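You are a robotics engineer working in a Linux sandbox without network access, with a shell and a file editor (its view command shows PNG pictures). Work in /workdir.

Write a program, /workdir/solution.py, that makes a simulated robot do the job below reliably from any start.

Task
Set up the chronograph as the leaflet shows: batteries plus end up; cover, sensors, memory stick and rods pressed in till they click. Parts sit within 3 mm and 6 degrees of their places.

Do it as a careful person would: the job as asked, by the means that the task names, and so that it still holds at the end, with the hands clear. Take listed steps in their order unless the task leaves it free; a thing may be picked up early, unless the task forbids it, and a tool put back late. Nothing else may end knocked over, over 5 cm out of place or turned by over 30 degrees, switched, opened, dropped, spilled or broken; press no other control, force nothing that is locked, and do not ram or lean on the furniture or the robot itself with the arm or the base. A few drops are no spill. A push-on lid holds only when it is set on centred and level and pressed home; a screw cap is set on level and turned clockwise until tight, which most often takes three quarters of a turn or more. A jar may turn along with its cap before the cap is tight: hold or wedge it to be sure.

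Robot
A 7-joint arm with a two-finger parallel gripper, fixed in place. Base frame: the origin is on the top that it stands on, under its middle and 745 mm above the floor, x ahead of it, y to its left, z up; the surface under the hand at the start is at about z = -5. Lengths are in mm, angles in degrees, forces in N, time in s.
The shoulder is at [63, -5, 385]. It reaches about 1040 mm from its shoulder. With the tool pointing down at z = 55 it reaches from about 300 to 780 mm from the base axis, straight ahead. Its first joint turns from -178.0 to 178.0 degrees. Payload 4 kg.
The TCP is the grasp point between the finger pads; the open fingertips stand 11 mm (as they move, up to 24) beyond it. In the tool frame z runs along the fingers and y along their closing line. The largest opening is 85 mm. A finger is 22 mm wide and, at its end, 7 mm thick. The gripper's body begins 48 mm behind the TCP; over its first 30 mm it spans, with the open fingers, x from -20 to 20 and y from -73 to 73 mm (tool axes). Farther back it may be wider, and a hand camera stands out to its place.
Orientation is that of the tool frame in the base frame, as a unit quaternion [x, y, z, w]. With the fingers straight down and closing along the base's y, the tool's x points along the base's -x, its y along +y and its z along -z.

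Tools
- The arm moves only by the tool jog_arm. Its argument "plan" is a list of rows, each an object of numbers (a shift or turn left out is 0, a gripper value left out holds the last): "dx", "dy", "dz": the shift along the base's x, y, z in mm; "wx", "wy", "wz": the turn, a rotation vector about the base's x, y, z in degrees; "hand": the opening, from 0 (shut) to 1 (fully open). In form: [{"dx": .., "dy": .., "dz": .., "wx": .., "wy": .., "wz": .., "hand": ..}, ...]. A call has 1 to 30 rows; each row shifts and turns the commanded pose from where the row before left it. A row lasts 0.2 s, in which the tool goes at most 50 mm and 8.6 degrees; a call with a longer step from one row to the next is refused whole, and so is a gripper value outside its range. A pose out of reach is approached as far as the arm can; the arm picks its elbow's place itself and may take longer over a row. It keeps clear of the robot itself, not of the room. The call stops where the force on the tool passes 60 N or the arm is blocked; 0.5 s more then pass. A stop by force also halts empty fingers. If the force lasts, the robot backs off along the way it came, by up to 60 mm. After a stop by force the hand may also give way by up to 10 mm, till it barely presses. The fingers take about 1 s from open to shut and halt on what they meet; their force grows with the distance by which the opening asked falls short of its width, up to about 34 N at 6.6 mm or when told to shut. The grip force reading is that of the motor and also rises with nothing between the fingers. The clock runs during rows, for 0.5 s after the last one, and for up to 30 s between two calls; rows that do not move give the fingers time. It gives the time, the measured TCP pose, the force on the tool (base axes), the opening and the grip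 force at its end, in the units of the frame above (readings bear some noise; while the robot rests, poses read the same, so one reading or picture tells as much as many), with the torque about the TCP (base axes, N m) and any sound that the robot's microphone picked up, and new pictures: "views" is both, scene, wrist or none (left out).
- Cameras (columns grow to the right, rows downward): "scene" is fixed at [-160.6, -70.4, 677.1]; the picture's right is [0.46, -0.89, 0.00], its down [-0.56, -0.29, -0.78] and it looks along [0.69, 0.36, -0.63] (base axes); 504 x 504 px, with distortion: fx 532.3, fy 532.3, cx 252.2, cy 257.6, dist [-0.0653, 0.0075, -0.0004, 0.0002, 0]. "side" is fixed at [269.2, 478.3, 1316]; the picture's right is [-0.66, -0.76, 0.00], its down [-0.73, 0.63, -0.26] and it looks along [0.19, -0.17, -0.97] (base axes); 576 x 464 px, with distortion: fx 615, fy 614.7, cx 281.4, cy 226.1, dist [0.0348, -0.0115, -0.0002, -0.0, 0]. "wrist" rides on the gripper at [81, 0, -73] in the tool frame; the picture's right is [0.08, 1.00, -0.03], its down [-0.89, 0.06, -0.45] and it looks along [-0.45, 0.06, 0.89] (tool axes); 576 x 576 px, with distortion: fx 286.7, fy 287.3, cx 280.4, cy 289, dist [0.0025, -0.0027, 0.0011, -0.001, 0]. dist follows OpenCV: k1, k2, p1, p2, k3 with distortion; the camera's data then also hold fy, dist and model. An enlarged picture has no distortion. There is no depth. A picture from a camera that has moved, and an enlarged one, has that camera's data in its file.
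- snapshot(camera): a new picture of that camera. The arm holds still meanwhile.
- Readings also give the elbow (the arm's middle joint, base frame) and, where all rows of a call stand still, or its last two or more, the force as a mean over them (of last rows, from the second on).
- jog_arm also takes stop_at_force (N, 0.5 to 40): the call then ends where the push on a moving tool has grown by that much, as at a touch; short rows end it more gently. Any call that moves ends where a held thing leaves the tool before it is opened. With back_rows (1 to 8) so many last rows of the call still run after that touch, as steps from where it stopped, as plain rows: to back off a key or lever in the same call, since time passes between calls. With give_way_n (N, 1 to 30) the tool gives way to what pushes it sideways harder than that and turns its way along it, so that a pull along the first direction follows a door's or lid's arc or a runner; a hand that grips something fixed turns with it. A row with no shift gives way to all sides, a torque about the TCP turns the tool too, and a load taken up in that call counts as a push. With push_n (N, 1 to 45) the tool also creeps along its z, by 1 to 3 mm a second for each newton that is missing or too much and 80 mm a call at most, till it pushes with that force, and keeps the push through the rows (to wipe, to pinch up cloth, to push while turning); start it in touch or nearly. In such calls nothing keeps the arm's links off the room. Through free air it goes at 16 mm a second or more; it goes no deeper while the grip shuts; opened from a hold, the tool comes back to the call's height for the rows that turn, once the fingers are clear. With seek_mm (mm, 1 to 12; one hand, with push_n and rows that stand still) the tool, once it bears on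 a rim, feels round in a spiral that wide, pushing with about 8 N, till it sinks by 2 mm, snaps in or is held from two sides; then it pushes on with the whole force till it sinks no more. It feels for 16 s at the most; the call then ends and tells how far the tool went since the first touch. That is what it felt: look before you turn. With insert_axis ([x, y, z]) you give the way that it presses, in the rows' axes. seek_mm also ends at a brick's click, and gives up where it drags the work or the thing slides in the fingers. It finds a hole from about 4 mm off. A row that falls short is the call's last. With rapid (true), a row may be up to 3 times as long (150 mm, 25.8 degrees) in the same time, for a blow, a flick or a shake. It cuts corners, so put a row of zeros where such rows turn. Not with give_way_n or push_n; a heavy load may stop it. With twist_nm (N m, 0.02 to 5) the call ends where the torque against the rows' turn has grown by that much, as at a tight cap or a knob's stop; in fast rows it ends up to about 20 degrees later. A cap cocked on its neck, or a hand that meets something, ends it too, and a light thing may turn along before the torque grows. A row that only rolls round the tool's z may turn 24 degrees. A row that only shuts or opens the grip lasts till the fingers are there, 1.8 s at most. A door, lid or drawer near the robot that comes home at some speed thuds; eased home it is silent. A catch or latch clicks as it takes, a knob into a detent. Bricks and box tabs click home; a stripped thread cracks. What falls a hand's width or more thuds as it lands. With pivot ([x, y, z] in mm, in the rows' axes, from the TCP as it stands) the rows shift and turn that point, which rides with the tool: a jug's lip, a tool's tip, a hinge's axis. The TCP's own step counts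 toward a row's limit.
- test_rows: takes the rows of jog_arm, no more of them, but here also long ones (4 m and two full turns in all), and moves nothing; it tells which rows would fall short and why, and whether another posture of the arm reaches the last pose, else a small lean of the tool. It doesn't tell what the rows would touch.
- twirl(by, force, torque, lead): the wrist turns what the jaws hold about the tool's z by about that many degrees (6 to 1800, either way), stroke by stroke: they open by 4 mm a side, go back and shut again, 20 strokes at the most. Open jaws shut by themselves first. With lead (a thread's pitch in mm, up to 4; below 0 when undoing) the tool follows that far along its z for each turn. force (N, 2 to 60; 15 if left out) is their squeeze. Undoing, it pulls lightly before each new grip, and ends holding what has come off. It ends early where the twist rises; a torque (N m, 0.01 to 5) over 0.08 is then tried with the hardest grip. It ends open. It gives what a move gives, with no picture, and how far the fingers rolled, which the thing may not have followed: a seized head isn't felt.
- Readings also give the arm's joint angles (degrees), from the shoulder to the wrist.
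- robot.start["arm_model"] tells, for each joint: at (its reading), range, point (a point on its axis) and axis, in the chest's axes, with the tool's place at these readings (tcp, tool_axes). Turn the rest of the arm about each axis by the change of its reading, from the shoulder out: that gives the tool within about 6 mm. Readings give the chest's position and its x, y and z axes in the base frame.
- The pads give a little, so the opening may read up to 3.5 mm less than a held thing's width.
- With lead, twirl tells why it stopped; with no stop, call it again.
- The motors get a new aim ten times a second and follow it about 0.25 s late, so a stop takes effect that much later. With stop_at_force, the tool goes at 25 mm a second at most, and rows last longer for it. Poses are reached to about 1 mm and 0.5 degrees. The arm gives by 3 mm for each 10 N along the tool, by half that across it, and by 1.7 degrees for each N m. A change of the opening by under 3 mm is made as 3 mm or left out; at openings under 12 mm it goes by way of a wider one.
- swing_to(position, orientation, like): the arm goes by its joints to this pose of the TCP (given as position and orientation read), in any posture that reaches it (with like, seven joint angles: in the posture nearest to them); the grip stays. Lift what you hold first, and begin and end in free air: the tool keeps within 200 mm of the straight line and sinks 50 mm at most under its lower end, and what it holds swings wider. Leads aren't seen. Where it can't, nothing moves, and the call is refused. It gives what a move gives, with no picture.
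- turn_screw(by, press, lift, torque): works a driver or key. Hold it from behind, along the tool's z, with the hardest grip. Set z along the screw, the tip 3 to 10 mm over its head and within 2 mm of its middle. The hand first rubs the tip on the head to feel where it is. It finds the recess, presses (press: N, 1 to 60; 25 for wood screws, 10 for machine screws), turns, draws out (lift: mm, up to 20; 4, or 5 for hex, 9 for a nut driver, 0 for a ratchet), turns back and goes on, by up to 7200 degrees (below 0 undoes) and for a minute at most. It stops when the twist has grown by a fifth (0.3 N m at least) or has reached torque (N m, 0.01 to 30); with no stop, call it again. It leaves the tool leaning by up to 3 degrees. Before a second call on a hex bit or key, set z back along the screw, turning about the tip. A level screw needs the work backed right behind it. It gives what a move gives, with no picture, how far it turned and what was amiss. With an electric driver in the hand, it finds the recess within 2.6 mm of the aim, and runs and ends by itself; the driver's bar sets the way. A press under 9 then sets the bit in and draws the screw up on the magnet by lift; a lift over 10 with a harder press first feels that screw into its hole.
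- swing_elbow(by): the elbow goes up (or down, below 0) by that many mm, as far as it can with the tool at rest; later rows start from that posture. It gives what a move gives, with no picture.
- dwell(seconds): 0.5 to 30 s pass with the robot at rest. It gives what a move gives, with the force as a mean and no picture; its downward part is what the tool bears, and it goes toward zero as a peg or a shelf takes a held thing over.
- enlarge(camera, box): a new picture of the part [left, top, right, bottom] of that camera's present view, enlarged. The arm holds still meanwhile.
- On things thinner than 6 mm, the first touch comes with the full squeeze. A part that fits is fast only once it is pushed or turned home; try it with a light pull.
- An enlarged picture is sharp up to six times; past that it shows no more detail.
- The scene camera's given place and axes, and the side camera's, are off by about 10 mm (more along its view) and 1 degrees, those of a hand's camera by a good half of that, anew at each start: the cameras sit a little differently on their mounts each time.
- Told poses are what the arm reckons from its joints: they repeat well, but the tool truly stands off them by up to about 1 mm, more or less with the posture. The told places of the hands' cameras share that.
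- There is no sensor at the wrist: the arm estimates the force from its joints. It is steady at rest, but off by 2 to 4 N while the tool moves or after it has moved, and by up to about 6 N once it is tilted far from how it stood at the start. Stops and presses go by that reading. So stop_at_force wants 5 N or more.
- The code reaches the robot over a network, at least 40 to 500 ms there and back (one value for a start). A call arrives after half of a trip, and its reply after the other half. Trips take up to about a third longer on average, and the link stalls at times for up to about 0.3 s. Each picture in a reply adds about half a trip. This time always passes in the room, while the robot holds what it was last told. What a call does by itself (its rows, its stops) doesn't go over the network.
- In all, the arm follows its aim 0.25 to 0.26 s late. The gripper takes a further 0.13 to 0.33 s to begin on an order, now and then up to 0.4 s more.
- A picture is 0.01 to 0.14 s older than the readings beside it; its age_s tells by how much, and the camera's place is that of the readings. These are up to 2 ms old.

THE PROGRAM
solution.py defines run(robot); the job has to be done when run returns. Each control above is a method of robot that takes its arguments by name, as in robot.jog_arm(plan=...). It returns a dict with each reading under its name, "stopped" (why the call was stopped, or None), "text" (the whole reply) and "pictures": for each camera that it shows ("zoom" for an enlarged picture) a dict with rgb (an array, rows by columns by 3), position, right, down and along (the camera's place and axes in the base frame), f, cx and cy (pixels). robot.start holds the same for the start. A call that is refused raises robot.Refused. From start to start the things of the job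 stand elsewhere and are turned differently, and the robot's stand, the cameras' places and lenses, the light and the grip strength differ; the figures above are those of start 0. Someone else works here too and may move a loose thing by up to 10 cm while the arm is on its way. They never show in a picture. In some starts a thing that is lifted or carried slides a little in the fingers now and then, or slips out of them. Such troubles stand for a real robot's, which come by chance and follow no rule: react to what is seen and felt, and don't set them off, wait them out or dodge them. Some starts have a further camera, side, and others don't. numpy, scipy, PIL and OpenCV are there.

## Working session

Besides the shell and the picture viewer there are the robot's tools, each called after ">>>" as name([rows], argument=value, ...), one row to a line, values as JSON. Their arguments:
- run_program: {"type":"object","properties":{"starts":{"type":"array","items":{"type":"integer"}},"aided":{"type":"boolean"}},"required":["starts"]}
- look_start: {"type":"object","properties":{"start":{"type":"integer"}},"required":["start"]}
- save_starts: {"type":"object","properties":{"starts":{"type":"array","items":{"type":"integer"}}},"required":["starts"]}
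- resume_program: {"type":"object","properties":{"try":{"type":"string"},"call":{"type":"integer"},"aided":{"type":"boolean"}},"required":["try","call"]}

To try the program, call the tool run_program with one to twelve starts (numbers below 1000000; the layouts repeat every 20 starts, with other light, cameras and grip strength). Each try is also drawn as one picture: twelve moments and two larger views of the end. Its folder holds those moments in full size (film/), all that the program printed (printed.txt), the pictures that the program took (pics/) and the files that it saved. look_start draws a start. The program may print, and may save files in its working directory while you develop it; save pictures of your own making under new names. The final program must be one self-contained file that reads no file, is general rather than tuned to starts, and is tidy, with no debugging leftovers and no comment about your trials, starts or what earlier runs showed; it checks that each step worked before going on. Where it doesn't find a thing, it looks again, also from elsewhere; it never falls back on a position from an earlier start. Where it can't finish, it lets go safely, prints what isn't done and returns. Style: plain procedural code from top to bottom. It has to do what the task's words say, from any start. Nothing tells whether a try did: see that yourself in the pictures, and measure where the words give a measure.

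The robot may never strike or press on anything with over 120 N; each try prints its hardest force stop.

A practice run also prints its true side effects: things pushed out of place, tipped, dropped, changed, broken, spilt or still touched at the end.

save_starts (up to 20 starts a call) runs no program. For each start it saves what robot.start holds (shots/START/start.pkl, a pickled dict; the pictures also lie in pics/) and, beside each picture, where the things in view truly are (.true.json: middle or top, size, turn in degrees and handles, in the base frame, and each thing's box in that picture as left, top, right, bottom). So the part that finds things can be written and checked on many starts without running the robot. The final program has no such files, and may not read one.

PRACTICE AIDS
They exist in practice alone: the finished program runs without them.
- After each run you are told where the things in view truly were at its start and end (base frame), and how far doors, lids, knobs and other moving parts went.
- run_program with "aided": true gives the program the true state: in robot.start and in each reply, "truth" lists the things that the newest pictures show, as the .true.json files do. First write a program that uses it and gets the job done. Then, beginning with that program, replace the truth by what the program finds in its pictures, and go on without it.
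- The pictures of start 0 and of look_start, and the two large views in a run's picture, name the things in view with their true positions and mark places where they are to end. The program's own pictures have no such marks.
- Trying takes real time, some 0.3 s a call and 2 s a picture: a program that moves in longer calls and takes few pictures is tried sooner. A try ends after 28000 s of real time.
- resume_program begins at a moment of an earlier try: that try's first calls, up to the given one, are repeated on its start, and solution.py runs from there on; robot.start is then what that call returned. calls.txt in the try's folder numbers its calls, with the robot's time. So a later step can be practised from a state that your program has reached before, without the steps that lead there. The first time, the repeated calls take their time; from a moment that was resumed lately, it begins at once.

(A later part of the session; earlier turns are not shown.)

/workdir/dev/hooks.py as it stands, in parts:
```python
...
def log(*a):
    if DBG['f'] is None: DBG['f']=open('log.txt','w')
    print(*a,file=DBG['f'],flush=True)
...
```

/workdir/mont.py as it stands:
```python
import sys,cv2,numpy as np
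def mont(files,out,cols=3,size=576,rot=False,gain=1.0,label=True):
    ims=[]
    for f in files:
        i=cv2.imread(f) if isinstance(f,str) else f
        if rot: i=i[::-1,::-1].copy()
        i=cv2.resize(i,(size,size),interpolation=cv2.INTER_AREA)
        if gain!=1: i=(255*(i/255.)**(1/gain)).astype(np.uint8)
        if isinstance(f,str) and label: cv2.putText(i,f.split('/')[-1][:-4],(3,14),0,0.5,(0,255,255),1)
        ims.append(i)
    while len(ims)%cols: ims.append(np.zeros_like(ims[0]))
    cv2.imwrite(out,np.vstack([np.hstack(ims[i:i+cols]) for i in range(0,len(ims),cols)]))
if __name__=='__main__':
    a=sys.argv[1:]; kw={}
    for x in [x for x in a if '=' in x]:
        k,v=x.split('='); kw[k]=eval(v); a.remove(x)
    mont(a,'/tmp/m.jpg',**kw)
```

View /workdir/runs/007_start0/film.png

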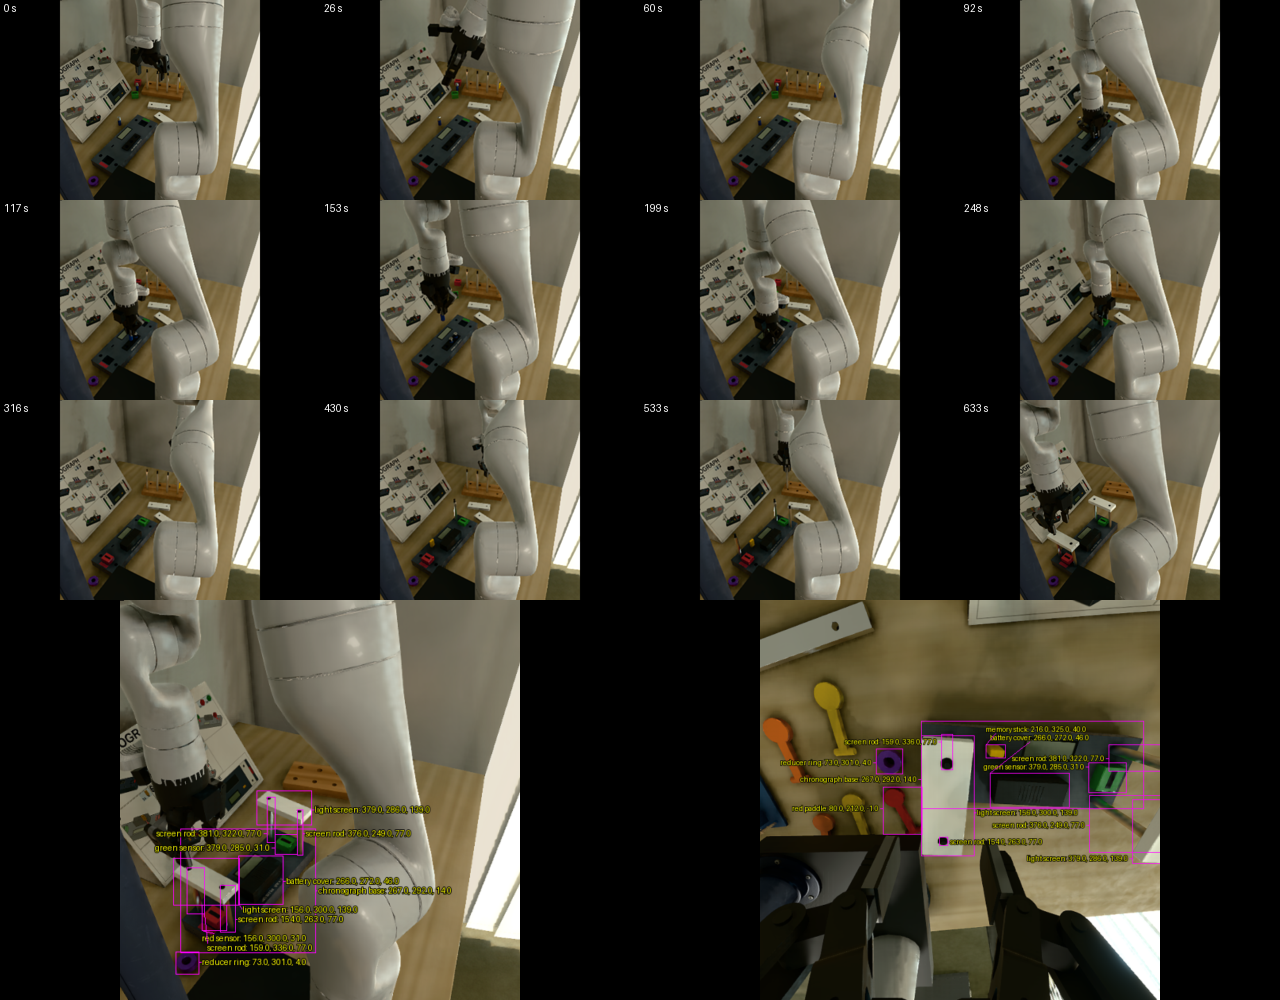

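```bash
cd /workdir; grep -E 'heard|^==|REFUSED' runs/007_start0/log.txt | cut -c1-170 | sed 's/^\(== [a-z ]*\).*/\1/'; sed -n '/#129 /,/#136 /p;/#158 /,/#162 /p' runs/007_start0/log.txt | cut -c1-170; sed -n '/== screen/,$p' runs/007_start0/log.txt | grep -E 'touch|truth|seek|inhand|base|seen'; sed -n '/== rod/,/== screen/p' runs/007_start0/log.txt | grep -E 'inhand|seen|base' | head -12
cat > view.py <<'E'
import sys,pickle
from mont import mont
r=sys.argv[1]; kw={}; ns=[]
for a in sys.argv[2:]:
    if '=' in a: k,v=a.split('='); kw[k]=eval(v)
    else: ns.append(a)
import glob
d=glob.glob(f'runs/*{r}')[-1]
mont([f'{d}/pics/{int(n):03d}_zoom.png' for n in ns],'/tmp/m.jpg',**{**dict(cols=4,size=400,gain=1.5),**kw})
E
python3 - <<'E'
import pickle
L=pickle.load(open('/workdir/runs/007_start0/log.pkl','rb'))
print([l['n'] for l in L if l['tag'].startswith('inhand')][2::3])
E
ls runs/007_start0/pics | wc -l; du -sh runs/007_start0; df -h . | tail -1
```

```text
== battery 
== battery 
== battery 
== cover 
== green sensor 
  #156 246s jog_a push_n=15 d=[0.0, 0.0, 0.0] -> [378.2, 284.9, 59.5] F [-4.2, -2.5, 14.7] w 29.2 heard: snap
  #158 250s jog_a push_n=38 d=[0.0, 0.0, 0.0] -> [378.5, 285.8, 53.6] F [-12.2, -7.7, 36.1] w 29.2 heard: pop
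  #161 254s jog_a d=[0, 0, 0] -> [378.3, 285.5, 53.5] F [-2.2, 0.4, -1.0] w 38.8 heard: snap
== red sensor 
  #185 296s jog_a push_n=15 d=[0.0, 0.0, 0.0] -> [159.6, 298.8, 63.7] F [-3.9, -2.4, 14.8] w 34.8 heard: snap
== stick 
  #214 347s jog_a push_n=15 d=[0.0, 0.0, 0.0] -> [215.0, 324.1, 67.7] F [-2.9, -3.0, 15.0] w 8.8 heard: snap
== rod 
  #245 414s jog_a push_n=38 d=[0.0, 0.0, 0.0] -> [383.4, 325.9, 99.5] F [-1.3, -10.0, 38.9] w 11.2 heard: snap
== rod 
  #272 458s jog_a push_n=25 d=[0.0, 0.0, 0.0] -> [376.5, 249.2, 126.9] F [-5.3, -3.0, 22.1] w 11.2 heard: snap
== rod 
  #302 509s jog_a push_n=38 d=[0.0, 0.0, 0.0] -> [159.1, 337.8, 99.3] F [-1.8, -3.5, 30.6] w 11.2 heard: snap
== rod 
  #328 554s jog_a push_n=25 d=[0.0, 0.0, 0.0] -> [153.7, 263.1, 124.5] F [-1.9, -2.5, 21.6] w 11.6 heard: snap
== screen 
== screen 
  #129 198s jog_a stop_at_force=7 d=[0.3, 0.2, -35.3] -> [265.1, 271.4, 67.5] F [-1.9, -1.9, -0.8] w 34.0 stopped in row 18: touch
touch [-0.1   0.4   4.75  0.17 -0.01  0.01] depth 25.2
  #130 201s jog_a push_n=15 d=[0.0, 0.0, 0.0] -> [265.0, 271.4, 67.4] F [-3.0, -3.8, 15.3] w 34.0
push [-0.2   0.4   4.65  0.17 -0.13  0.01]
  #131 203s jog_a push_n=25 d=[0.0, 0.0, 0.0] -> [265.0, 271.4, 67.3] F [-4.8, -5.3, 24.1] w 34.0
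push [-0.2   0.4   4.55  0.17 -0.13  0.01]
  #132 205s jog_a push_n=38 d=[0.0, 0.0, 0.0] -> [265.5, 271.3, 54.3] F [-4.2, -2.0, 29.7] w 33.6
push [ 0.3   0.3  -8.45  0.16 -0.36  0.01]
  #133 207s jog_a d=[0.0, 0.0, 11.8] -> [264.8, 271.2, 54.5] F [-2.2, 1.2, 1.5] w 33.6
bottom nominal 27.51159727651117
  #134 208s jog_a d=[0, 0, 0] -> [264.7, 271.1, 54.4] F [-2.5, 0.7, -0.2] w 44.4
  #135 210s jog_a d=[-0.1, -0.5, 65.0] -> [264.4, 270.1, 119.4] F [-0.5, 0.1, 2.0] w 44.4
  #136 pic do/run
  #158 250s jog_a push_n=38 d=[0.0, 0.0, 0.0] -> [378.5, 285.8, 53.6] F [-12.2, -7.7, 36.1] w 29.2 heard: pop
push [ 0.59  1.12 -5.26  0.05 -0.1   0.04]
  #159 252s jog_a d=[0.0, 0.0, 13.9] -> [378.5, 286.0, 53.6] F [-2.9, 0.9, 5.0] w 28.8
  #160 253s jog_a d=[0.0, 0.0, 1.9] -> [378.4, 285.6, 53.6] F [-2.4, 1.6, 2.1] w 28.8
bottom nominal 16.58948725329292
  #161 254s jog_a d=[0, 0, 0] -> [378.3, 285.5, 53.5] F [-2.2, 0.4, -1.0] w 38.8 heard: snap
  #162 257s jog_a d=[0.0, 0.0, 65.0] -> [378.3, 284.8, 117.4] F [-1.9, -1.9, -0.3] w 38.8
seen 0.84 0.97 [-0.59  0.29  0.    0.    0.   -0.61]
  #342 pic inhand/do
inhand [ 0.12 -0.02 -0.57 -0.    0.15  0.39] 0.96 75
  #345 pic inhand/do
inhand [-0.05  0.03 -0.3  -0.02 -0.08  0.45] 0.96 75
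  #348 pic inhand/do
inhand [ 0.31 -0.02  2.5  -0.   -0.01  0.43] 0.93 79
base 0.82 [-0.54  0.92  0.    0.    0.   -0.19]
base 0.96 [ 0.02 -0.03  0.    0.    0.   -0.  ]
  #354 592s jog_a stop_at_force=7 d=[-0.5, -0.3, -27.7] -> [378.5, 286.0, 161.5] F [-3.7, -1.1, 1.3] w 38.8 stopped in row 11: touch
touch [ 0.33  0.67  5.12  0.02 -0.15 -0.26] depth 17.5
truth [([379.0, 286.0, 139.0], 0, [132.0, 146.0])]
seen 0.85 0.99 [-0.4   0.44 -0.    0.    0.   -0.02]
  #366 pic inhand/do
inhand [-0.03 -0.09 -0.59  0.    0.09  0.4 ] 0.99 77
  #369 pic inhand/do
inhand [ 0.14 -0.07 -0.72  0.    0.25  0.38] 0.91 71
  #373 pic inhand/do
inhand [ 0.12 -0.05 -0.64  0.    0.06  0.28] 0.97 76
base 0.81 [-0.03 -0.57 -0.    0.    0.    0.01]
base 0.68 [ 0.03 -0.06  0.    0.    0.    0.  ]
  #379 629s jog_a stop_at_force=7 d=[0.5, -0.1, -27.4] -> [155.5, 300.4, 157.4] F [-2.6, 0.1, -1.6] w 38.8 stopped in row 17: touch
touch [ 0.11  0.37  1.52  0.02  0.01 -0.03] depth 17.5
truth [([156.0, 300.0, 139.0], 0, [132.0, 146.0])]
seen 0.65 0.75 [-1.24 -0.65  0.    0.    0.   -0.  ]
  #230 pic inhand/do
inhand [ 0.47  0.07 -0.51 -0.25 -0.24 -0.  ] 0.59 49
  #233 pic inhand/do
inhand [-0.14  0.04  0.37 -0.2   0.98  0.01] 0.77 64
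  #235 pic inhand/do
inhand [ 0.95  0.05 -0.36 -0.19  0.34  0.  ] 0.77 64
base 0.92 [-0.3   0.89  0.    0.    0.   -0.1 ]
base 0.92 [ 0.07 -0.09  0.    0.    0.    0.01]
seen 0.66 0.84 [-0.66 -1.18  0.    0.    0.   -0.  ]
  #259 pic inhand/do
inhand [ 0.2   0.09 -0.85 -0.27 -0.96 -0.01] 0.62 50
[55, 77, 101, 123, 149, 178, 207, 235, 264, 293, 320, 348, 373]
238
59M	runs/007_start0
/dev/vda        252G  1.6G   80G   2% /
```

```bash
cd /workdir && ls && wc -l src/* dev/* && cat src/a_core.py
```

```text
build.py
dev
mont.py
pics
runs
shots
solution.py
src
start0
tr.py
view.py
   96 src/a_core.py
  234 src/b_arm.py
  302 src/c_fit.py
   14 dev/dbg.py
  129 dev/exp1.py
   23 dev/geo1.py
   64 dev/geo2.py
   20 dev/geo3.py
   34 dev/geo4.py
   14 dev/geo5.py
   43 dev/hooks.py
   12 dev/kin.py
   56 dev/lib0.py
 1041 total
"""Sets up the chronograph: batteries, cover, sensors, memory stick, rods, light screens.

Poses are 4x4 matrices in the base frame (mm, degrees). A thing's frame lies at its middle.
The kit's measures are nominal ones; its true scale is measured on the chronograph base.
"""
import cv2
import numpy as np
from scipy.spatial import ConvexHull
from scipy.spatial.transform import Rotation

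# ---------------------------------------------------------------- the kit and the robot

SIZE = {
    "base": (300, 110, 36), "block": (110, 220, 24), "leaflet": (408, 318, 2),
    "battery": (14, 14, 50), "cover": (97, 35, 31), "green sensor": (30, 36, 30),
    "red sensor": (30, 36, 30), "stick": (18, 9, 46), "rod": (12, 12, 146), "screen": (40, 112, 14),
}
SHOULDER = np.array([60.0, 0.0, 384.7])
UPPER_ARM, FOREARM, HAND = 420.8, 314.4, 309.5
JOINT_LOW = np.array([-168, -40, -168, 14, -165, -112, -162])
JOINT_HIGH = np.array([168, 120, 168, 142, 165, 112, 162])
POLE = np.array([-45.0, 170.0])
STAND = [  # middle and size of the robot's plate, foot and column
    ((15, 43.5, 88), (210, 345, 28)), ((0, 0, 38), (226, 130, 76)), ((0, 0, 38), (130, 226, 76)),
    ((0, 0, 38), (185, 185, 76)), ((60, 0, 270), (96, 96, 340)),
]

job = {}  # what is known right now: the robot, its last readings, the camera, the things


# ---------------------------------------------------------------- poses

def shift(x=0.0, y=0.0, z=0.0):
    pose = np.eye(4)
    pose[:3, 3] = x, y, z
    return pose


def turn(axis, degrees):
    """A turn about x, y or z; an array of angles gives an array of poses."""
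    angle = np.radians(degrees)
    i, j = {"x": (1, 2), "y": (2, 0), "z": (0, 1)}[axis]
    pose = np.tile(np.eye(4), np.shape(angle) + (1, 1))
    pose[..., i, i] = pose[..., j, j] = np.cos(angle)
    pose[..., j, i] = np.sin(angle)
    pose[..., i, j] = -np.sin(angle)
    return pose


def nudge(six):
    """The pose made of a shift and a rotation vector."""
    pose = shift(*six[:3])
    pose[:3, :3] = cv2.Rodrigues(np.radians(np.asarray(six[3:6], float)))[0]
    return pose


def gap(a, b):
    """The shift and the rotation vector, in base axes, that lead from pose a to pose b."""
    rotation = Rotation.from_matrix(b[:3, :3] @ a[:3, :3].T)
    return np.r_[b[:3, 3] - a[:3, 3], rotation.as_rotvec(degrees=True)]


def moved(pose, six):
    """The pose shifted, and turned about its own origin, in base axes."""
    return shift(*pose[:3, 3]) @ nudge(six) @ shift(*-pose[:3, 3]) @ pose


def apply(pose, points):
    return np.asarray(points) @ np.swapaxes(pose[..., :3, :3], -1, -2) + pose[..., None, :3, 3]


def length(vectors):
    return np.linalg.norm(vectors, axis=-1)


def unit(vectors):
    return vectors / np.maximum(length(vectors), 1e-9)[..., None]


def bearing(vector):
    return np.degrees(np.arctan2(vector[..., 1], vector[..., 0]))


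def downward(heading, tilt=0.0):
    """The tool pointing down, its camera toward heading, its fingers swung that way by tilt."""
    return turn("z", heading) @ turn("x", 180) @ turn("y", tilt)


def size_of(kind):
    return np.array(SIZE[kind], float) * (1.0 if kind == "leaflet" else job["scale"])


def things(*kinds):
    return [thing for thing in job["things"] if thing["kind"] in kinds]
```

```bash
cd /workdir && cat src/b_arm.py
```

```text
# ---------------------------------------------------------------- the arm's postures

def upper_arm(q):
    return shift(*SHOULDER) @ turn("z", q[..., 0]) @ turn("y", q[..., 1]) @ shift(0, -11.8, UPPER_ARM)


def forearm(q):
    return upper_arm(q) @ turn("z", -q[..., 2]) @ turn("y", q[..., 3]) @ shift(0, 12.8, FOREARM)


def tool_at(q):
    return forearm(q) @ turn("z", -q[..., 4]) @ turn("y", q[..., 5]) @ turn("z", 180 - q[..., 6]) @ shift(z=HAND)


def postures(poses):
    """Joint angles (pose, elbow place, wrist side, joint) that reach the poses; NaN where none do."""
    wrist = (poses[:, :3, 3] - HAND * poses[:, :3, 2] - SHOULDER)[:, None]
    roll = np.radians([0, -15, 15, -30, 30, -45, 45, -65, 65])
    q = np.zeros((len(poses), len(roll), 7))
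    a, b = 2 * UPPER_ARM * FOREARM, -23.6 * FOREARM * np.sin(roll)
    c = length(wrist) ** 2 - UPPER_ARM ** 2 - FOREARM ** 2 - 303.1 + 302.1 * np.cos(roll)
    with np.errstate(invalid="ignore"):
        bend = np.arctan2(b, a) + np.arccos(c / np.hypot(a, b))
        ahead = FOREARM * np.sin(bend) * np.cos(roll) - 12.8 * np.sin(roll)
        aside = FOREARM * np.sin(bend) * np.sin(roll) + 12.8 * np.cos(roll) - 11.8
        out = np.sqrt(length(wrist[..., :2]) ** 2 - aside ** 2)
    q[..., 0] = bearing(wrist) - np.degrees(np.arctan2(aside, out))
    q[..., 1] = np.degrees(np.arctan2(out, wrist[..., 2]) - np.arctan2(ahead, UPPER_ARM + FOREARM * np.cos(bend)))
    q[..., 2], q[..., 3] = -np.degrees(roll), np.degrees(bend)
    m = np.swapaxes(forearm(q)[..., :3, :3], -1, -2) @ (poses @ turn("z", 180))[:, None, :3, :3]
    q[..., 4] = -bearing(m[..., 2])
    q[..., 5] = np.degrees(np.arccos(np.clip(m[..., 2, 2], -1, 1)))
    q[..., 6] = -np.degrees(np.arctan2(m[..., 2, 1], -m[..., 2, 0]))
    flipped = q * [1, 1, 1, 1, 1, -1, 1] + [0, 0, 0, 0, 180, 0, 180]
    return (np.stack([q, flipped], axis=2) + 180) % 360 - 180


def pole_gap(q):
    """How far the arm's links stay off the camera pole."""
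    elbow, wrist = upper_arm(q)[..., :2, 3], forearm(q)[..., :2, 3]
    points = [a + share * (elbow - a) for a in (SHOULDER[:2], wrist) for share in (0, 0.25, 0.5, 0.75, 1)]
    return length(np.array(points) - POLE).min(0) - 90


def awkwardness(q):
    """A cost that grows near the joints' ends, the pole and singular postures; infinite beyond them."""
    margin, pole = np.minimum(q - JOINT_LOW, JOINT_HIGH - q), pole_gap(q)
    cost = ((np.maximum(0, 1 - margin / [20, 20, 20, 8, 20, 15, 20]) ** 2).sum(-1)
            + ((q / [400, 400, 70, 1000, 130, 300, 260]) ** 2).sum(-1) + 2 * np.maximum(0, 1 - pole / 30) ** 2
            + 3 * np.exp(-(q[..., 5] / 18) ** 2) * np.sin(np.radians(q[..., 4])) ** 2)
    return np.where((margin.min(-1) > 0) & (pole > 0), cost, np.inf)


def best_postures(ways):
    """For ways (way, step, 4, 4): the cost of the best posture that follows each, and its joints at step 0."""
    first = last = postures(ways[:, 0])
    cost = awkwardness(first)
    for step in range(1, ways.shape[1]):
        q = postures(ways[:, step])
        q = np.where((length(q - last) < length(q[:, :, ::-1] - last))[..., None], q, q[:, :, ::-1])
        cost = np.maximum(cost, awkwardness(q) + np.nan_to_num(length(q - last) / 70) ** 2)
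        last = q
    cost, each = cost.reshape(len(ways), -1), np.arange(len(ways))
    best = cost.argmin(1)
    return cost[each, best], first.reshape(len(ways), -1, 7)[each, best]


# ---------------------------------------------------------------- keeping clear

def fingertip(opening):
    """How far the fingertips stand beyond the TCP."""
    return 11 + 0.935 * (np.sqrt(57.1 ** 2 - (opening / 2 - 4.9) ** 2) - 43)


def hand_balls(opening):
    """Balls (x, y, z, radius) in the tool frame that fill the hand, its camera and the wrist."""
    half, tip = opening / 2, fingertip(opening)
    side = [(x, half + 4, tip - back, 4.5) for x in (-7, 7) for back in (4, 12)]
    side += [(x, half + out, tip - back, radius) for x in (-6, 6)
             for out, back, radius in ((7, 22, 7.5), (7, 33, 7.5), (18, 48, 13))]
    side += [(0, 28 + 0.72 * half, tip - 66, 19), (0, 48 + 0.15 * half, -68, 16), (0, 22, -72, 22), (62, 25, -152, 26)]
    middle = [(0, 0, -68, 20), (0, 0, -112, 43), (0, 0, -150, 46), (0, 0, -195, 45), (0, 0, -245, 48),
              (0, 0, -305, 64), (84, 0, -80, 26), (58, 0, -108, 18)]
    return np.vstack([side, np.array(side) * [1, -1, 1, 1], middle])


def part_balls(kind):
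    """Balls that fill a part, in its own frame."""
    size = size_of(kind)
    radius = size.min() / 2
    spread = [np.linspace(radius - s / 2, s / 2 - radius, int(np.ceil(s / max(2 * radius, 20)))) for s in size]
    middles = np.stack(np.meshgrid(*spread), -1).reshape(-1, 3)
    return np.c_[middles, np.full(len(middles), 1.2 * radius)]


def clearance(poses, balls, without=()):
    """For each pose: how far the balls stay off everything, and how far off what is easily upset."""
    points, radii = apply(poses, balls[:, :3]), balls[:, 3]
    firm = points[..., 2] - job["table"]
    touchy = length(points[..., :2] - POLE) - 36
    if job["area"] is not None:
        outside = (points[..., :2] @ job["area"][:, :2].T + job["area"][:, 2]).max(-1)
        touchy = np.minimum(touchy, np.maximum(135 - outside, 520 - length(points[..., :2] - SHOULDER[:2])))
    boxes = [(shift(*middle), np.array(size), 3) for middle, size in STAND]
    for thing in job["things"]:
        kind = thing["kind"]
        if kind == "leaflet":
            boxes.append((thing["pose"] @ shift(z=-100), size_of(kind) + [0, 0, 200], 6))
        elif thing is not job["held"] and not any(thing is other for other in without):
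            boxes.append((thing["pose"], size_of(kind), 0 if kind in ("base", "block") else 1.5))
    for pose, size, pad in boxes:
        beyond = np.abs((points - pose[:3, 3]) @ pose[:3, :3]) - size / 2
        distance = length(np.maximum(beyond, 0)) + np.minimum(beyond.max(-1), 0) - pad
        if pad:
            touchy = np.minimum(touchy, distance)
        else:
            firm = np.minimum(firm, distance)
    return (np.minimum(firm, touchy) - radii).min(-1), (touchy - radii).min(-1)


def way_costs(ways, opening, without=(), load=None, margin=1.0):
    """The cost of each way (way, step, 4, 4) for the hand, and the joints to begin it with."""
    cost, joints = best_postures(ways)
    fine = np.flatnonzero(np.isfinite(cost))
    if len(fine):
        steps = ways[fine]
        between = [share * steps[:, 1:] + (1 - share) * steps[:, :-1] for share in (0.25, 0.5, 0.75)]
        room, easy = clearance(np.concatenate([steps] + between, axis=1), hand_balls(opening), without)
        room, easy = room.min(1), easy.min(1)
        if load is not None:
            room = np.minimum(room, clearance(steps[:, -1], load, without)[0])
        cost[fine] += np.where(room > margin, 3 * np.maximum(0, 1 - easy / 16) ** 2, np.inf)
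    return cost, joints


# ---------------------------------------------------------------- moving

def note(reply):
    """Keeps the readings of a reply."""
    job["tool"] = shift(*reply["position"])
    job["tool"][:3, :3] = Rotation.from_quat(reply["orientation"]).as_matrix()
    job["joints"] = np.array(reply["joint angles"], float)
    job["force"] = np.array(reply["contact_force"], float)
    job["opening"] = float(np.clip(reply["gripper_width"], 0, 85))
    job["clicks"] += "click" in reply["text"]
    return reply


def jog(steps, **options):
    plan = [dict(zip(("dx", "dy", "dz", "wx", "wy", "wz"), map(float, step))) for step in steps]
    return note(job["robot"].jog_arm(plan=plan, **options))


def glide(pose, step=20.0, rest=1, **options):
    """Goes straight to a pose, step mm a row. Tells whether it got there unstopped."""
    way = gap(job["tool"], pose)
    count = min(30 - rest, int(max(length(way[:3]) / step, length(way[3:]) / 5)) + 1)
    return not jog([way / count] * count + [np.zeros(6)] * rest, **options)["stopped"]


def set_opening(opening):
    note(job["robot"].jog_arm(plan=[{"hand": float(np.clip(opening / 85, 0, 1))}]))


def raised(q, by):
    """The posture near q with the tool that much higher, and well within reach."""
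    if not by:
        return q
    pose = shift(z=by) @ tool_at(q)
    wrist = pose[:3, 3] - HAND * pose[:3, 2] - SHOULDER
    out = np.clip(length(wrist[:2]), 260 + by / 3, np.sqrt(max(700 ** 2 - wrist[2] ** 2, 1.0)))
    pose[:2, 3] += unit(wrist[:2]) * out - wrist[:2]
    options = postures(pose[None]).reshape(-1, 7)
    return options[np.argmin(np.nan_to_num(length(options - q) / 30) + awkwardness(options))]


def swing_room(a, b, balls, ends):
    """How much more room than it needs the hand has on the swing from posture a to b."""
    q = np.linspace(a, b, int(np.abs(b - a).max() / 2) + 8)
    poses = tool_at(q)
    need = np.min([np.minimum(22, room + 0.12 * length(poses[:, :3, 3] - place)) for place, room in ends], axis=0)
    return min((clearance(poses, balls)[0] - need).min(), pole_gap(q).min() - min(0, pole_gap(a) - 1))


def swing(q, pose):
    """Swings to a posture, in pieces that each keep near a straight line."""
    line_of_tool = tool_at(np.linspace(job["joints"], q, 21))[:, :3, 3]
    bulge = line_of_tool - np.linspace(line_of_tool[0], line_of_tool[-1], 21)
    if length(bulge).max() > 130 or line_of_tool[:, 2].min() < line_of_tool[[0, -1], 2].min() - 30:
        half_way = (job["joints"] + q) / 2
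        return swing(half_way, tool_at(half_way)) and swing(q, pose)
    try:
        note(job["robot"].swing_to(position=pose[:3, 3].tolist(), like=q.tolist(),
                                   orientation=Rotation.from_matrix(pose[:3, :3]).as_quat().tolist()))
    except job["robot"].Refused:
        return False
    return length(gap(job["tool"], pose)) < 4


def travel(pose, q):
    """Takes the hand, with what it holds, over everything to a pose. Tells whether it got there."""
    balls = hand_balls(job["opening"])
    if job["held"]:
        balls = np.vstack([balls, carried_balls(job["held"]["kind"], job["in hand"])])
    ends = [(end[:3, 3], clearance(end, balls)[0] - 2) for end in (tool_at(job["joints"]), pose)]
    heights = (0, 40, 90, 150, 220, 300)
    for first, second in sorted(((a, b) for a in heights for b in heights), key=sum):
        stops = [job["joints"]] + [raised(end, by) for end, by in ((job["joints"], first), (q, second)) if by] + [q]
        if np.isfinite(stops).all() and all(swing_room(a, b, balls, ends) > 0 for a, b in zip(stops, stops[1:])):
            return all(swing(stop, tool_at(stop)) for stop in stops[1:-1]) and swing(q, pose)
    return False


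def carried_balls(kind, in_hand):
    balls = part_balls(kind)
    return np.c_[apply(in_hand, balls[:, :3]), balls[:, 3]]


def go_to_one(poses, extra=0.0):
    """Travels to the handiest of some poses in free air; extra is a further cost of each."""
    cost, joints = way_costs(poses[:, None], job["opening"], margin=25,
                             load=carried_balls(job["held"]["kind"], job["in hand"]) if job["held"] else None)
    cost = cost + extra
    return any(travel(poses[i], joints[i]) for i in np.argsort(cost)[:3] if np.isfinite(cost[i]))


def viewing(point, heading, tilt, distance):
    """Tool poses from which the camera looks straight at a point."""
    poses = downward(heading, tilt)
    eye = poses @ job["mount"]
    poses[..., :3, 3] = point - eye[..., :3, 3] - np.asarray(distance)[..., None] * eye[..., :3, 2]
    return poses
```

```bash
cd /workdir && cat src/c_fit.py
```

```text
# ---------------------------------------------------------------- pictures

def told_camera(picture):
    pose = shift(*picture["position"])
    pose[:3, :3] = np.c_[picture["right"], picture["down"], picture["along"]]
    return pose


def camera(picture):
    return picture["told"] @ job["camera fix"]


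def pixels(picture, points):
    """Where points given in the camera's frame fall in the picture."""
    depth = np.maximum(points[..., 2:], 1.0)
    return picture["f"] * points[..., :2] / depth + [picture["cx"], picture["cy"]]


def project(picture, points):
    return pixels(picture, apply(np.linalg.inv(camera(picture)), points))


def at_height(picture, pixel, z):
    """The point at height z that is seen at this pixel."""
    pose = camera(picture)
    ray = pose[:3, :3] @ [pixel[0] - picture["cx"], pixel[1] - picture["cy"], picture["f"]]
    return pose[:3, 3] + ray * (z - pose[2, 3]) / min(ray[2], -1e-6)


def take(box):
    """An enlarged picture of this box of the hand camera's view."""
    picture = dict(job["robot"].enlarge(camera="wrist", box=[int(v) for v in box])["pictures"]["zoom"])
    picture["told"] = told_camera(picture)
    job["tool"] = picture["told"] @ np.linalg.inv(job["mount"])
    picture["tool"] = job["tool"]
    picture["hand"] = hand_boxes()
    picture["tone"] = np.log(picture["rgb"].astype(np.float32) + 14)
    picture["slopes"] = {}
    return picture


def zoom(point, radius):
    """A picture of what lies within radius of the point."""
    lens = job["lens"]
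    height, width = lens["rgb"].shape[:2]
    seen = apply(np.linalg.inv(job["tool"] @ job["mount"] @ job["camera fix"]), point)[0]
    half = lens["f"] * radius * length(seen) / max(seen[2], 1.0) ** 2
    half = int(np.clip(half, width / 12, min(width, height) / 2))
    u, v = np.clip(pixels(lens, seen), half, [width - half, height - half]).astype(int)
    return take([u - half, v - half, u + half, v + half])


def sample(image, places):
    flat = places.reshape(-1, places.shape[-2], 2).astype(np.float32)
    values = cv2.remap(image, flat, None, cv2.INTER_LINEAR)
    return values.reshape(places.shape[:-1] + image.shape[2:])


def slopes(picture, blur, places, normals):
    """The colour steps across and along the given edge normals, at these places."""
    blur = 1.5 ** max(0, round(np.log(max(blur, 1.0)) / np.log(1.5)))
    if blur not in picture["slopes"]:
        smooth = cv2.GaussianBlur(picture["tone"], (0, 0), blur)
        picture["slopes"][blur] = [cv2.Sobel(smooth, -1, *order, scale=blur / 3.2) for order in ((1, 0), (0, 1))]
    right, down = (sample(image, places) for image in picture["slopes"][blur])
    x, y = normals[..., :1].astype(np.float32), normals[..., 1:].astype(np.float32)
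    return right * x + down * y, down * x - right * y


def hand_boxes():
    """The fingers, the palm and the held part as boxes that hide things from the camera."""
    tool, half, tip = job["tool"], job["opening"] / 2, fingertip(job["opening"])
    boxes = [(tool @ shift(z=-100), np.array([40, 75, 52]), None)]
    for side in (-1, 1):
        boxes.append((tool @ shift(0, side * (half + 5), tip - 19), np.array([12.5, 6.5, 20.5]), None))
        boxes.append((tool @ shift(0, side * (half + 18), tip - 58), np.array([20, 20, 24]), None))
    if job["held"]:
        boxes.append((tool @ job["in hand"], size_of(job["held"]["kind"]) / 2 + 1.5, job["held"]))
    return boxes


def in_view(picture, points, own=None):
    """Which points lie in the picture with nothing known in front of them, but for the thing own."""
    places = project(picture, points)
    free = np.all((places > 3) & (places < np.array(picture["rgb"].shape[1::-1]) - 4), axis=-1)
    boxes = picture["hand"] + [(thing["pose"], size_of(thing["kind"]) / 2, thing)
                               for thing in job["things"] if thing is not job["held"]]
    eye = camera(picture)[:3, 3]
    for pose, half, thing in boxes:
        if own is None or thing is not own:
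            start = (eye - pose[:3, 3]) @ pose[:3, :3]
            way = (points - eye) @ pose[:3, :3] + 1e-9
            low, high = (-half - start) / way, (half - start) / way
            enter, leave = np.minimum(low, high).max(-1), np.maximum(low, high).min(-1)
            free &= (enter > leave) | (leave < 0) | (enter > 1 - 1.0 / length(way))
    return free


# ---------------------------------------------------------------- the edges that a thing shows
# An edge point is a row: place (3), direction (3), and +1 or -1 where a mark is darker or
# lighter than what surrounds it, else 0.

def line(start, end, count, shade=0):
    start, end = np.array(start, float), np.array(end, float)
    steps = ((np.arange(count) + 0.75) / (count + 0.5))[:, None]
    return np.c_[start + steps * (end - start), np.tile(np.r_[unit(end - start), shade], (count, 1))]


def circle(x, y, z, diameter, count, shade=0):
    angle = np.arange(count) * 2 * np.pi / count
    cos, sin, one = np.cos(angle), np.sin(angle), np.ones(count)
    return np.c_[x + diameter / 2 * cos, y + diameter / 2 * sin, z * one, -sin, cos, 0 * one, shade * one]


def rectangle(x, y, z, long, wide, step, shade=0):
    corners = np.array([[-1, -1, 0], [1, -1, 0], [1, 1, 0], [-1, 1, 0], [-1, -1, 0]])
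    corners = corners * [long / 2, wide / 2, 0] + [x, y, z]
    return np.vstack([line(a, b, max(3, int(length(b - a) / step)), shade) for a, b in zip(corners, corners[1:])])


def box_outline(size, rounding, eye, step, z=0.0):
    """The silhouette of a box with rounded edges whose middle lies at height z."""
    half, axes, middle, rows = np.array(size) / 2, np.eye(3), np.array([0, 0, z]), [np.zeros((0, 7))]
    eye = eye - middle
    for k, i, j in ((0, 1, 2), (1, 2, 0), (2, 0, 1)):
        for a, b in ((1, 1), (1, -1), (-1, 1), (-1, -1)):
            if (a * eye[i] > half[i]) != (b * eye[j] > half[j]):
                core = a * (half[i] - rounding) * axes[i] + b * (half[j] - rounding) * axes[j]
                out = unit((eye - core)[j] * axes[i] - (eye - core)[i] * axes[j])
                edge = middle + core + rounding * out * np.sign(a * out[i] + b * out[j])
                reach = (half[k] - rounding) * axes[k]
                squeeze = np.sqrt(max(0.0, 1 - unit(eye - core)[k] ** 2))
                rows.append(line(edge - reach, edge + reach, int(size[k] * squeeze / step)))
    return np.vstack(rows)


def round_outline(diameter, low, high, eye, count, rims=(True, True)):
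    """The two sides of a cylinder, and what shows of its lower and upper rim."""
    radius, away = diameter / 2, length(eye[:2])
    rows = [np.zeros((0, 7))]
    if away > 1.5 * radius:
        for side in (-1, 1):
            x, y = turn("z", bearing(eye) + side * np.degrees(np.arccos(radius / away)))[:2, 0] * radius
            rows.append(line((x, y, low), (x, y, high), int(count * min(1.0, 2 * away / length(eye)))))
    for z, faces_eye, wanted in ((low, eye[2] < low, rims[0]), (high, eye[2] > high, rims[1])):
        rim = circle(0, 0, z, diameter, 32)
        if wanted:
            rows.append(rim if faces_eye else rim[rim[:, :2] @ eye[:2] > radius * (radius + 0.04 * length(eye))])
    return np.vstack(rows)


BASE_MARKS = np.vstack(
    [circle(x, y, 18, 12.7, 20, 1) for x in (-115, 115) for y in (-38, 38)]
    + [rectangle(x, 0, 18, 30.9, 36.6, 5, 1) for x in (-115, 115)]
    + [rectangle(x, 0, 18.4, 12.2, 36.2, 5) for x in (-140, 140)]
    + [circle(x, 22, 23, 15, 20, 1) for x in (-30, 0, 30)]
    + [rectangle(-25, -32, 18.3, 67.7, 23.2, 4, -1), rectangle(55, -30, 18, 12.6, 5.1, 2, 1),
       rectangle(0, 0, 18, 299.7, 109.8, 9)])
BLOCK_MARKS = np.vstack([circle(27.5, y, 12, 15.4, 20, 1) for y in (-27.5, 27.5, 82.5)])


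def outline(kind, eye):
    """The edge points of a thing at its nominal size, seen from eye in its own frame."""
    if kind == "base":
        return BASE_MARKS
    if kind == "block":
        return np.vstack([BLOCK_MARKS, box_outline(SIZE[kind], 0, eye, 9)])
    if kind == "leaflet":
        return rectangle(0, 0, 0, *SIZE[kind][:2], 12)
    if kind == "battery":
        return np.vstack([round_outline(14, -25, 8, eye, 12, (True, False)),
                          round_outline(14, 8, 23.4, eye, 3, (eye[2] > 8, True))])
    if kind == "rod":
        shaft = round_outline(12, -72, 55, eye, 12)
        behind_pin = (shaft[:, 2] > 54.9) & (shaft[:, :2] @ unit(eye[:2]) < -4) & (length(eye[:2]) > 0.1 * eye[2])
        pin = round_outline(8, 55, 71, eye, 8)
        near_rim = (pin[:, 2] > 70.9) & (pin[:, :2] @ eye[:2] > 16)
        return np.vstack([shaft[~behind_pin], pin[~near_rim]])
    if kind == "stick":
        return box_outline((18, 9, 34), 2.0, eye, 1.5, z=6)
    if kind == "cover":
        return box_outline(SIZE[kind], 1.0, eye, 3.5)
    if kind == "screen":
        holes = [circle(0, y, 7, 9.2, 24, 1) for y in (-38, 38) if eye[2] > 7]
        return np.vstack(holes + [box_outline(SIZE[kind], 1.0, eye, 5)])
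    window = [rectangle(0, 0, 15.3, 8, 26, 2, 1)] if unit(eye - [0, 0, 15])[2] > 0.25 else []
    return np.vstack(window + [box_outline(SIZE[kind], 1.5, eye, 3)])


# ---------------------------------------------------------------- fitting edges to pictures

def stretch(scale):
    return np.diag([scale, scale, scale, 1.0])


def scaled(kind, pose):
    return pose @ stretch(size_of(kind)[0] / SIZE[kind][0])


def seen_edges(picture, thing, view):
    """A thing's visible edge points with their pixels, normals and pixels per mm.

    view leads from the thing's nominal frame to the camera's.
    """
    edges = outline(thing["kind"], np.linalg.inv(view)[:3, 3])
    total = len(edges)
    edges = edges[in_view(picture, apply(camera(picture) @ view, edges[:, :3]), thing)]
    points = apply(view, edges[:, :3])
    places = pixels(picture, points)
    along = unit(pixels(picture, apply(view, edges[:, :3] + 0.1 * edges[:, 3:6])) - places)
    return {"points": edges[:, :3], "shade": edges[:, 6], "places": places, "total": total,
            "normals": np.c_[-along[:, 1], along[:, 0]], "density": picture["f"] / np.maximum(points[:, 2], 1.0)}


def edge_strength(picture, edges, places, blur):
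    """How strongly an edge of the expected direction and shade shows at places (point, place, 2)."""
    across, along = slopes(picture, blur, places, edges["normals"][:, None])
    shade = edges["shade"][:, None]
    strength = np.where(shade == 0, length(across), shade * across.sum(-1) / np.sqrt(3))
    return np.maximum(strength - length(along), 0)


def match_edges(picture, thing, view, span):
    """Adds to the seen edges the strongest step within span mm of each."""
    edges = seen_edges(picture, thing, view)
    if len(edges["points"]) < 4:
        return None
    density = np.median(edges["density"])
    reach = max(span * density, 2.5)
    steps = np.linspace(-reach, reach, 41)
    places = edges["places"][:, None] + steps[:, None] * edges["normals"][:, None]
    strength = edge_strength(picture, edges, places, max(reach / 7, 0.2 * density))
    best = np.argmax(strength * (1 - 0.4 * (steps / reach) ** 2), axis=1)
    peak = strength[np.arange(len(best)), best]
    near = np.abs(steps - steps[best][:, None]) <= max(reach / 4, 1.5)
    share = np.maximum(strength - 0.6 * peak[:, None], 0) * near + 1e-9
    offset = (share * steps).sum(1) / share.sum(1)
    edges["found"] = edges["places"] + offset[:, None] * edges["normals"]
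    edges["weight"] = peak ** 2 / (peak ** 2 + 0.12 ** 2) * (best > 0) * (best < 40)
    edges["agrees"] = (np.abs(offset) < max(0.5 * density, 1.0)) & (peak > 0.07)
    return edges


def fit(pictures, thing, views, slack, spans):
    """Finds the numbers x for which views(x), one view a picture, lay a thing's edges on the pictures'.

    slack tells how far each number may be from 0. Gives x, the share of the visible edge points
    that agree, and the count of those.
    """
    slack = np.array(slack, float)
    x = np.zeros(len(slack))

    def match_all(span):
        matches = [match_edges(picture, thing, view, span) for picture, view in zip(pictures, views(x * slack))]
        return [(index, match) for index, match in enumerate(matches) if match]

    def misses(numbers):
        now = views(numbers * slack)
        return np.concatenate([
            ((pixels(pictures[i], apply(now[i], m["points"])) - m["found"]) * m["normals"]).sum(1) / m["density"]
            for i, m in matches])

    for span in spans:
        matches = match_all(span)
        if not matches:
            return x * slack, 0.0, 0
        weight = np.concatenate([match["weight"] for _, match in matches])
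        noise = np.concatenate([np.maximum(span / 4, 0.5 / match["density"]) for _, match in matches])
        miss = misses(x)
        slope = np.array([(misses(x + step) - miss) / 1e-3 for step in 1e-3 * np.eye(len(x))]).T
        change = np.zeros(len(x))
        for _ in range(8):
            trust = weight / (noise ** 2 + (miss + slope @ change) ** 2) / 4
            change = -np.linalg.solve((slope.T * trust) @ slope + np.eye(len(x)), (slope.T * trust) @ miss + x)
        x = x + change
    agrees = np.concatenate([match["agrees"] for _, match in match_all(1.5)] + [[False]])
    return x * slack, agrees.mean(), int(agrees.sum())


def refine(pictures, thing, pose, slack=(5, 5, 0, 0, 0, 5), spans=(3, 2, 1.2, 0.8)):
    """Fits a thing's pose; slack is that of its shift and turn in base axes."""
    def views(x):
        return [np.linalg.inv(camera(picture)) @ scaled(thing["kind"], moved(pose, x)) for picture in pictures]

    x, share, count = fit(pictures, thing, views, slack, spans)
    return moved(pose, x), share * min(1.0, count / 20)


def slide(picture, thing, pose, span):
    """Shifts a pose on its level, by up to span mm, to where its edges show best. Gives a score too."""
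    edges = seen_edges(picture, thing, np.linalg.inv(camera(picture)) @ scaled(thing["kind"], pose))
    if len(edges["points"]) < 12:
        return 0.0, pose
    steps = np.linspace(-span, span, 17) * np.median(edges["density"])
    shifts = np.stack(np.meshgrid(steps, steps), -1).reshape(-1, 2)
    strength = edge_strength(picture, edges, edges["places"][:, None] + shifts, 0.7 * (steps[1] - steps[0]))
    scores = (strength / (strength + 0.25)).mean(0)
    anchor = apply(scaled(thing["kind"], pose), edges["points"]).mean(0)
    place = at_height(picture, project(picture, anchor)[0] + shifts[np.argmax(scores)], anchor[2])
    return scores.max(), shift(*place - anchor) @ pose
```

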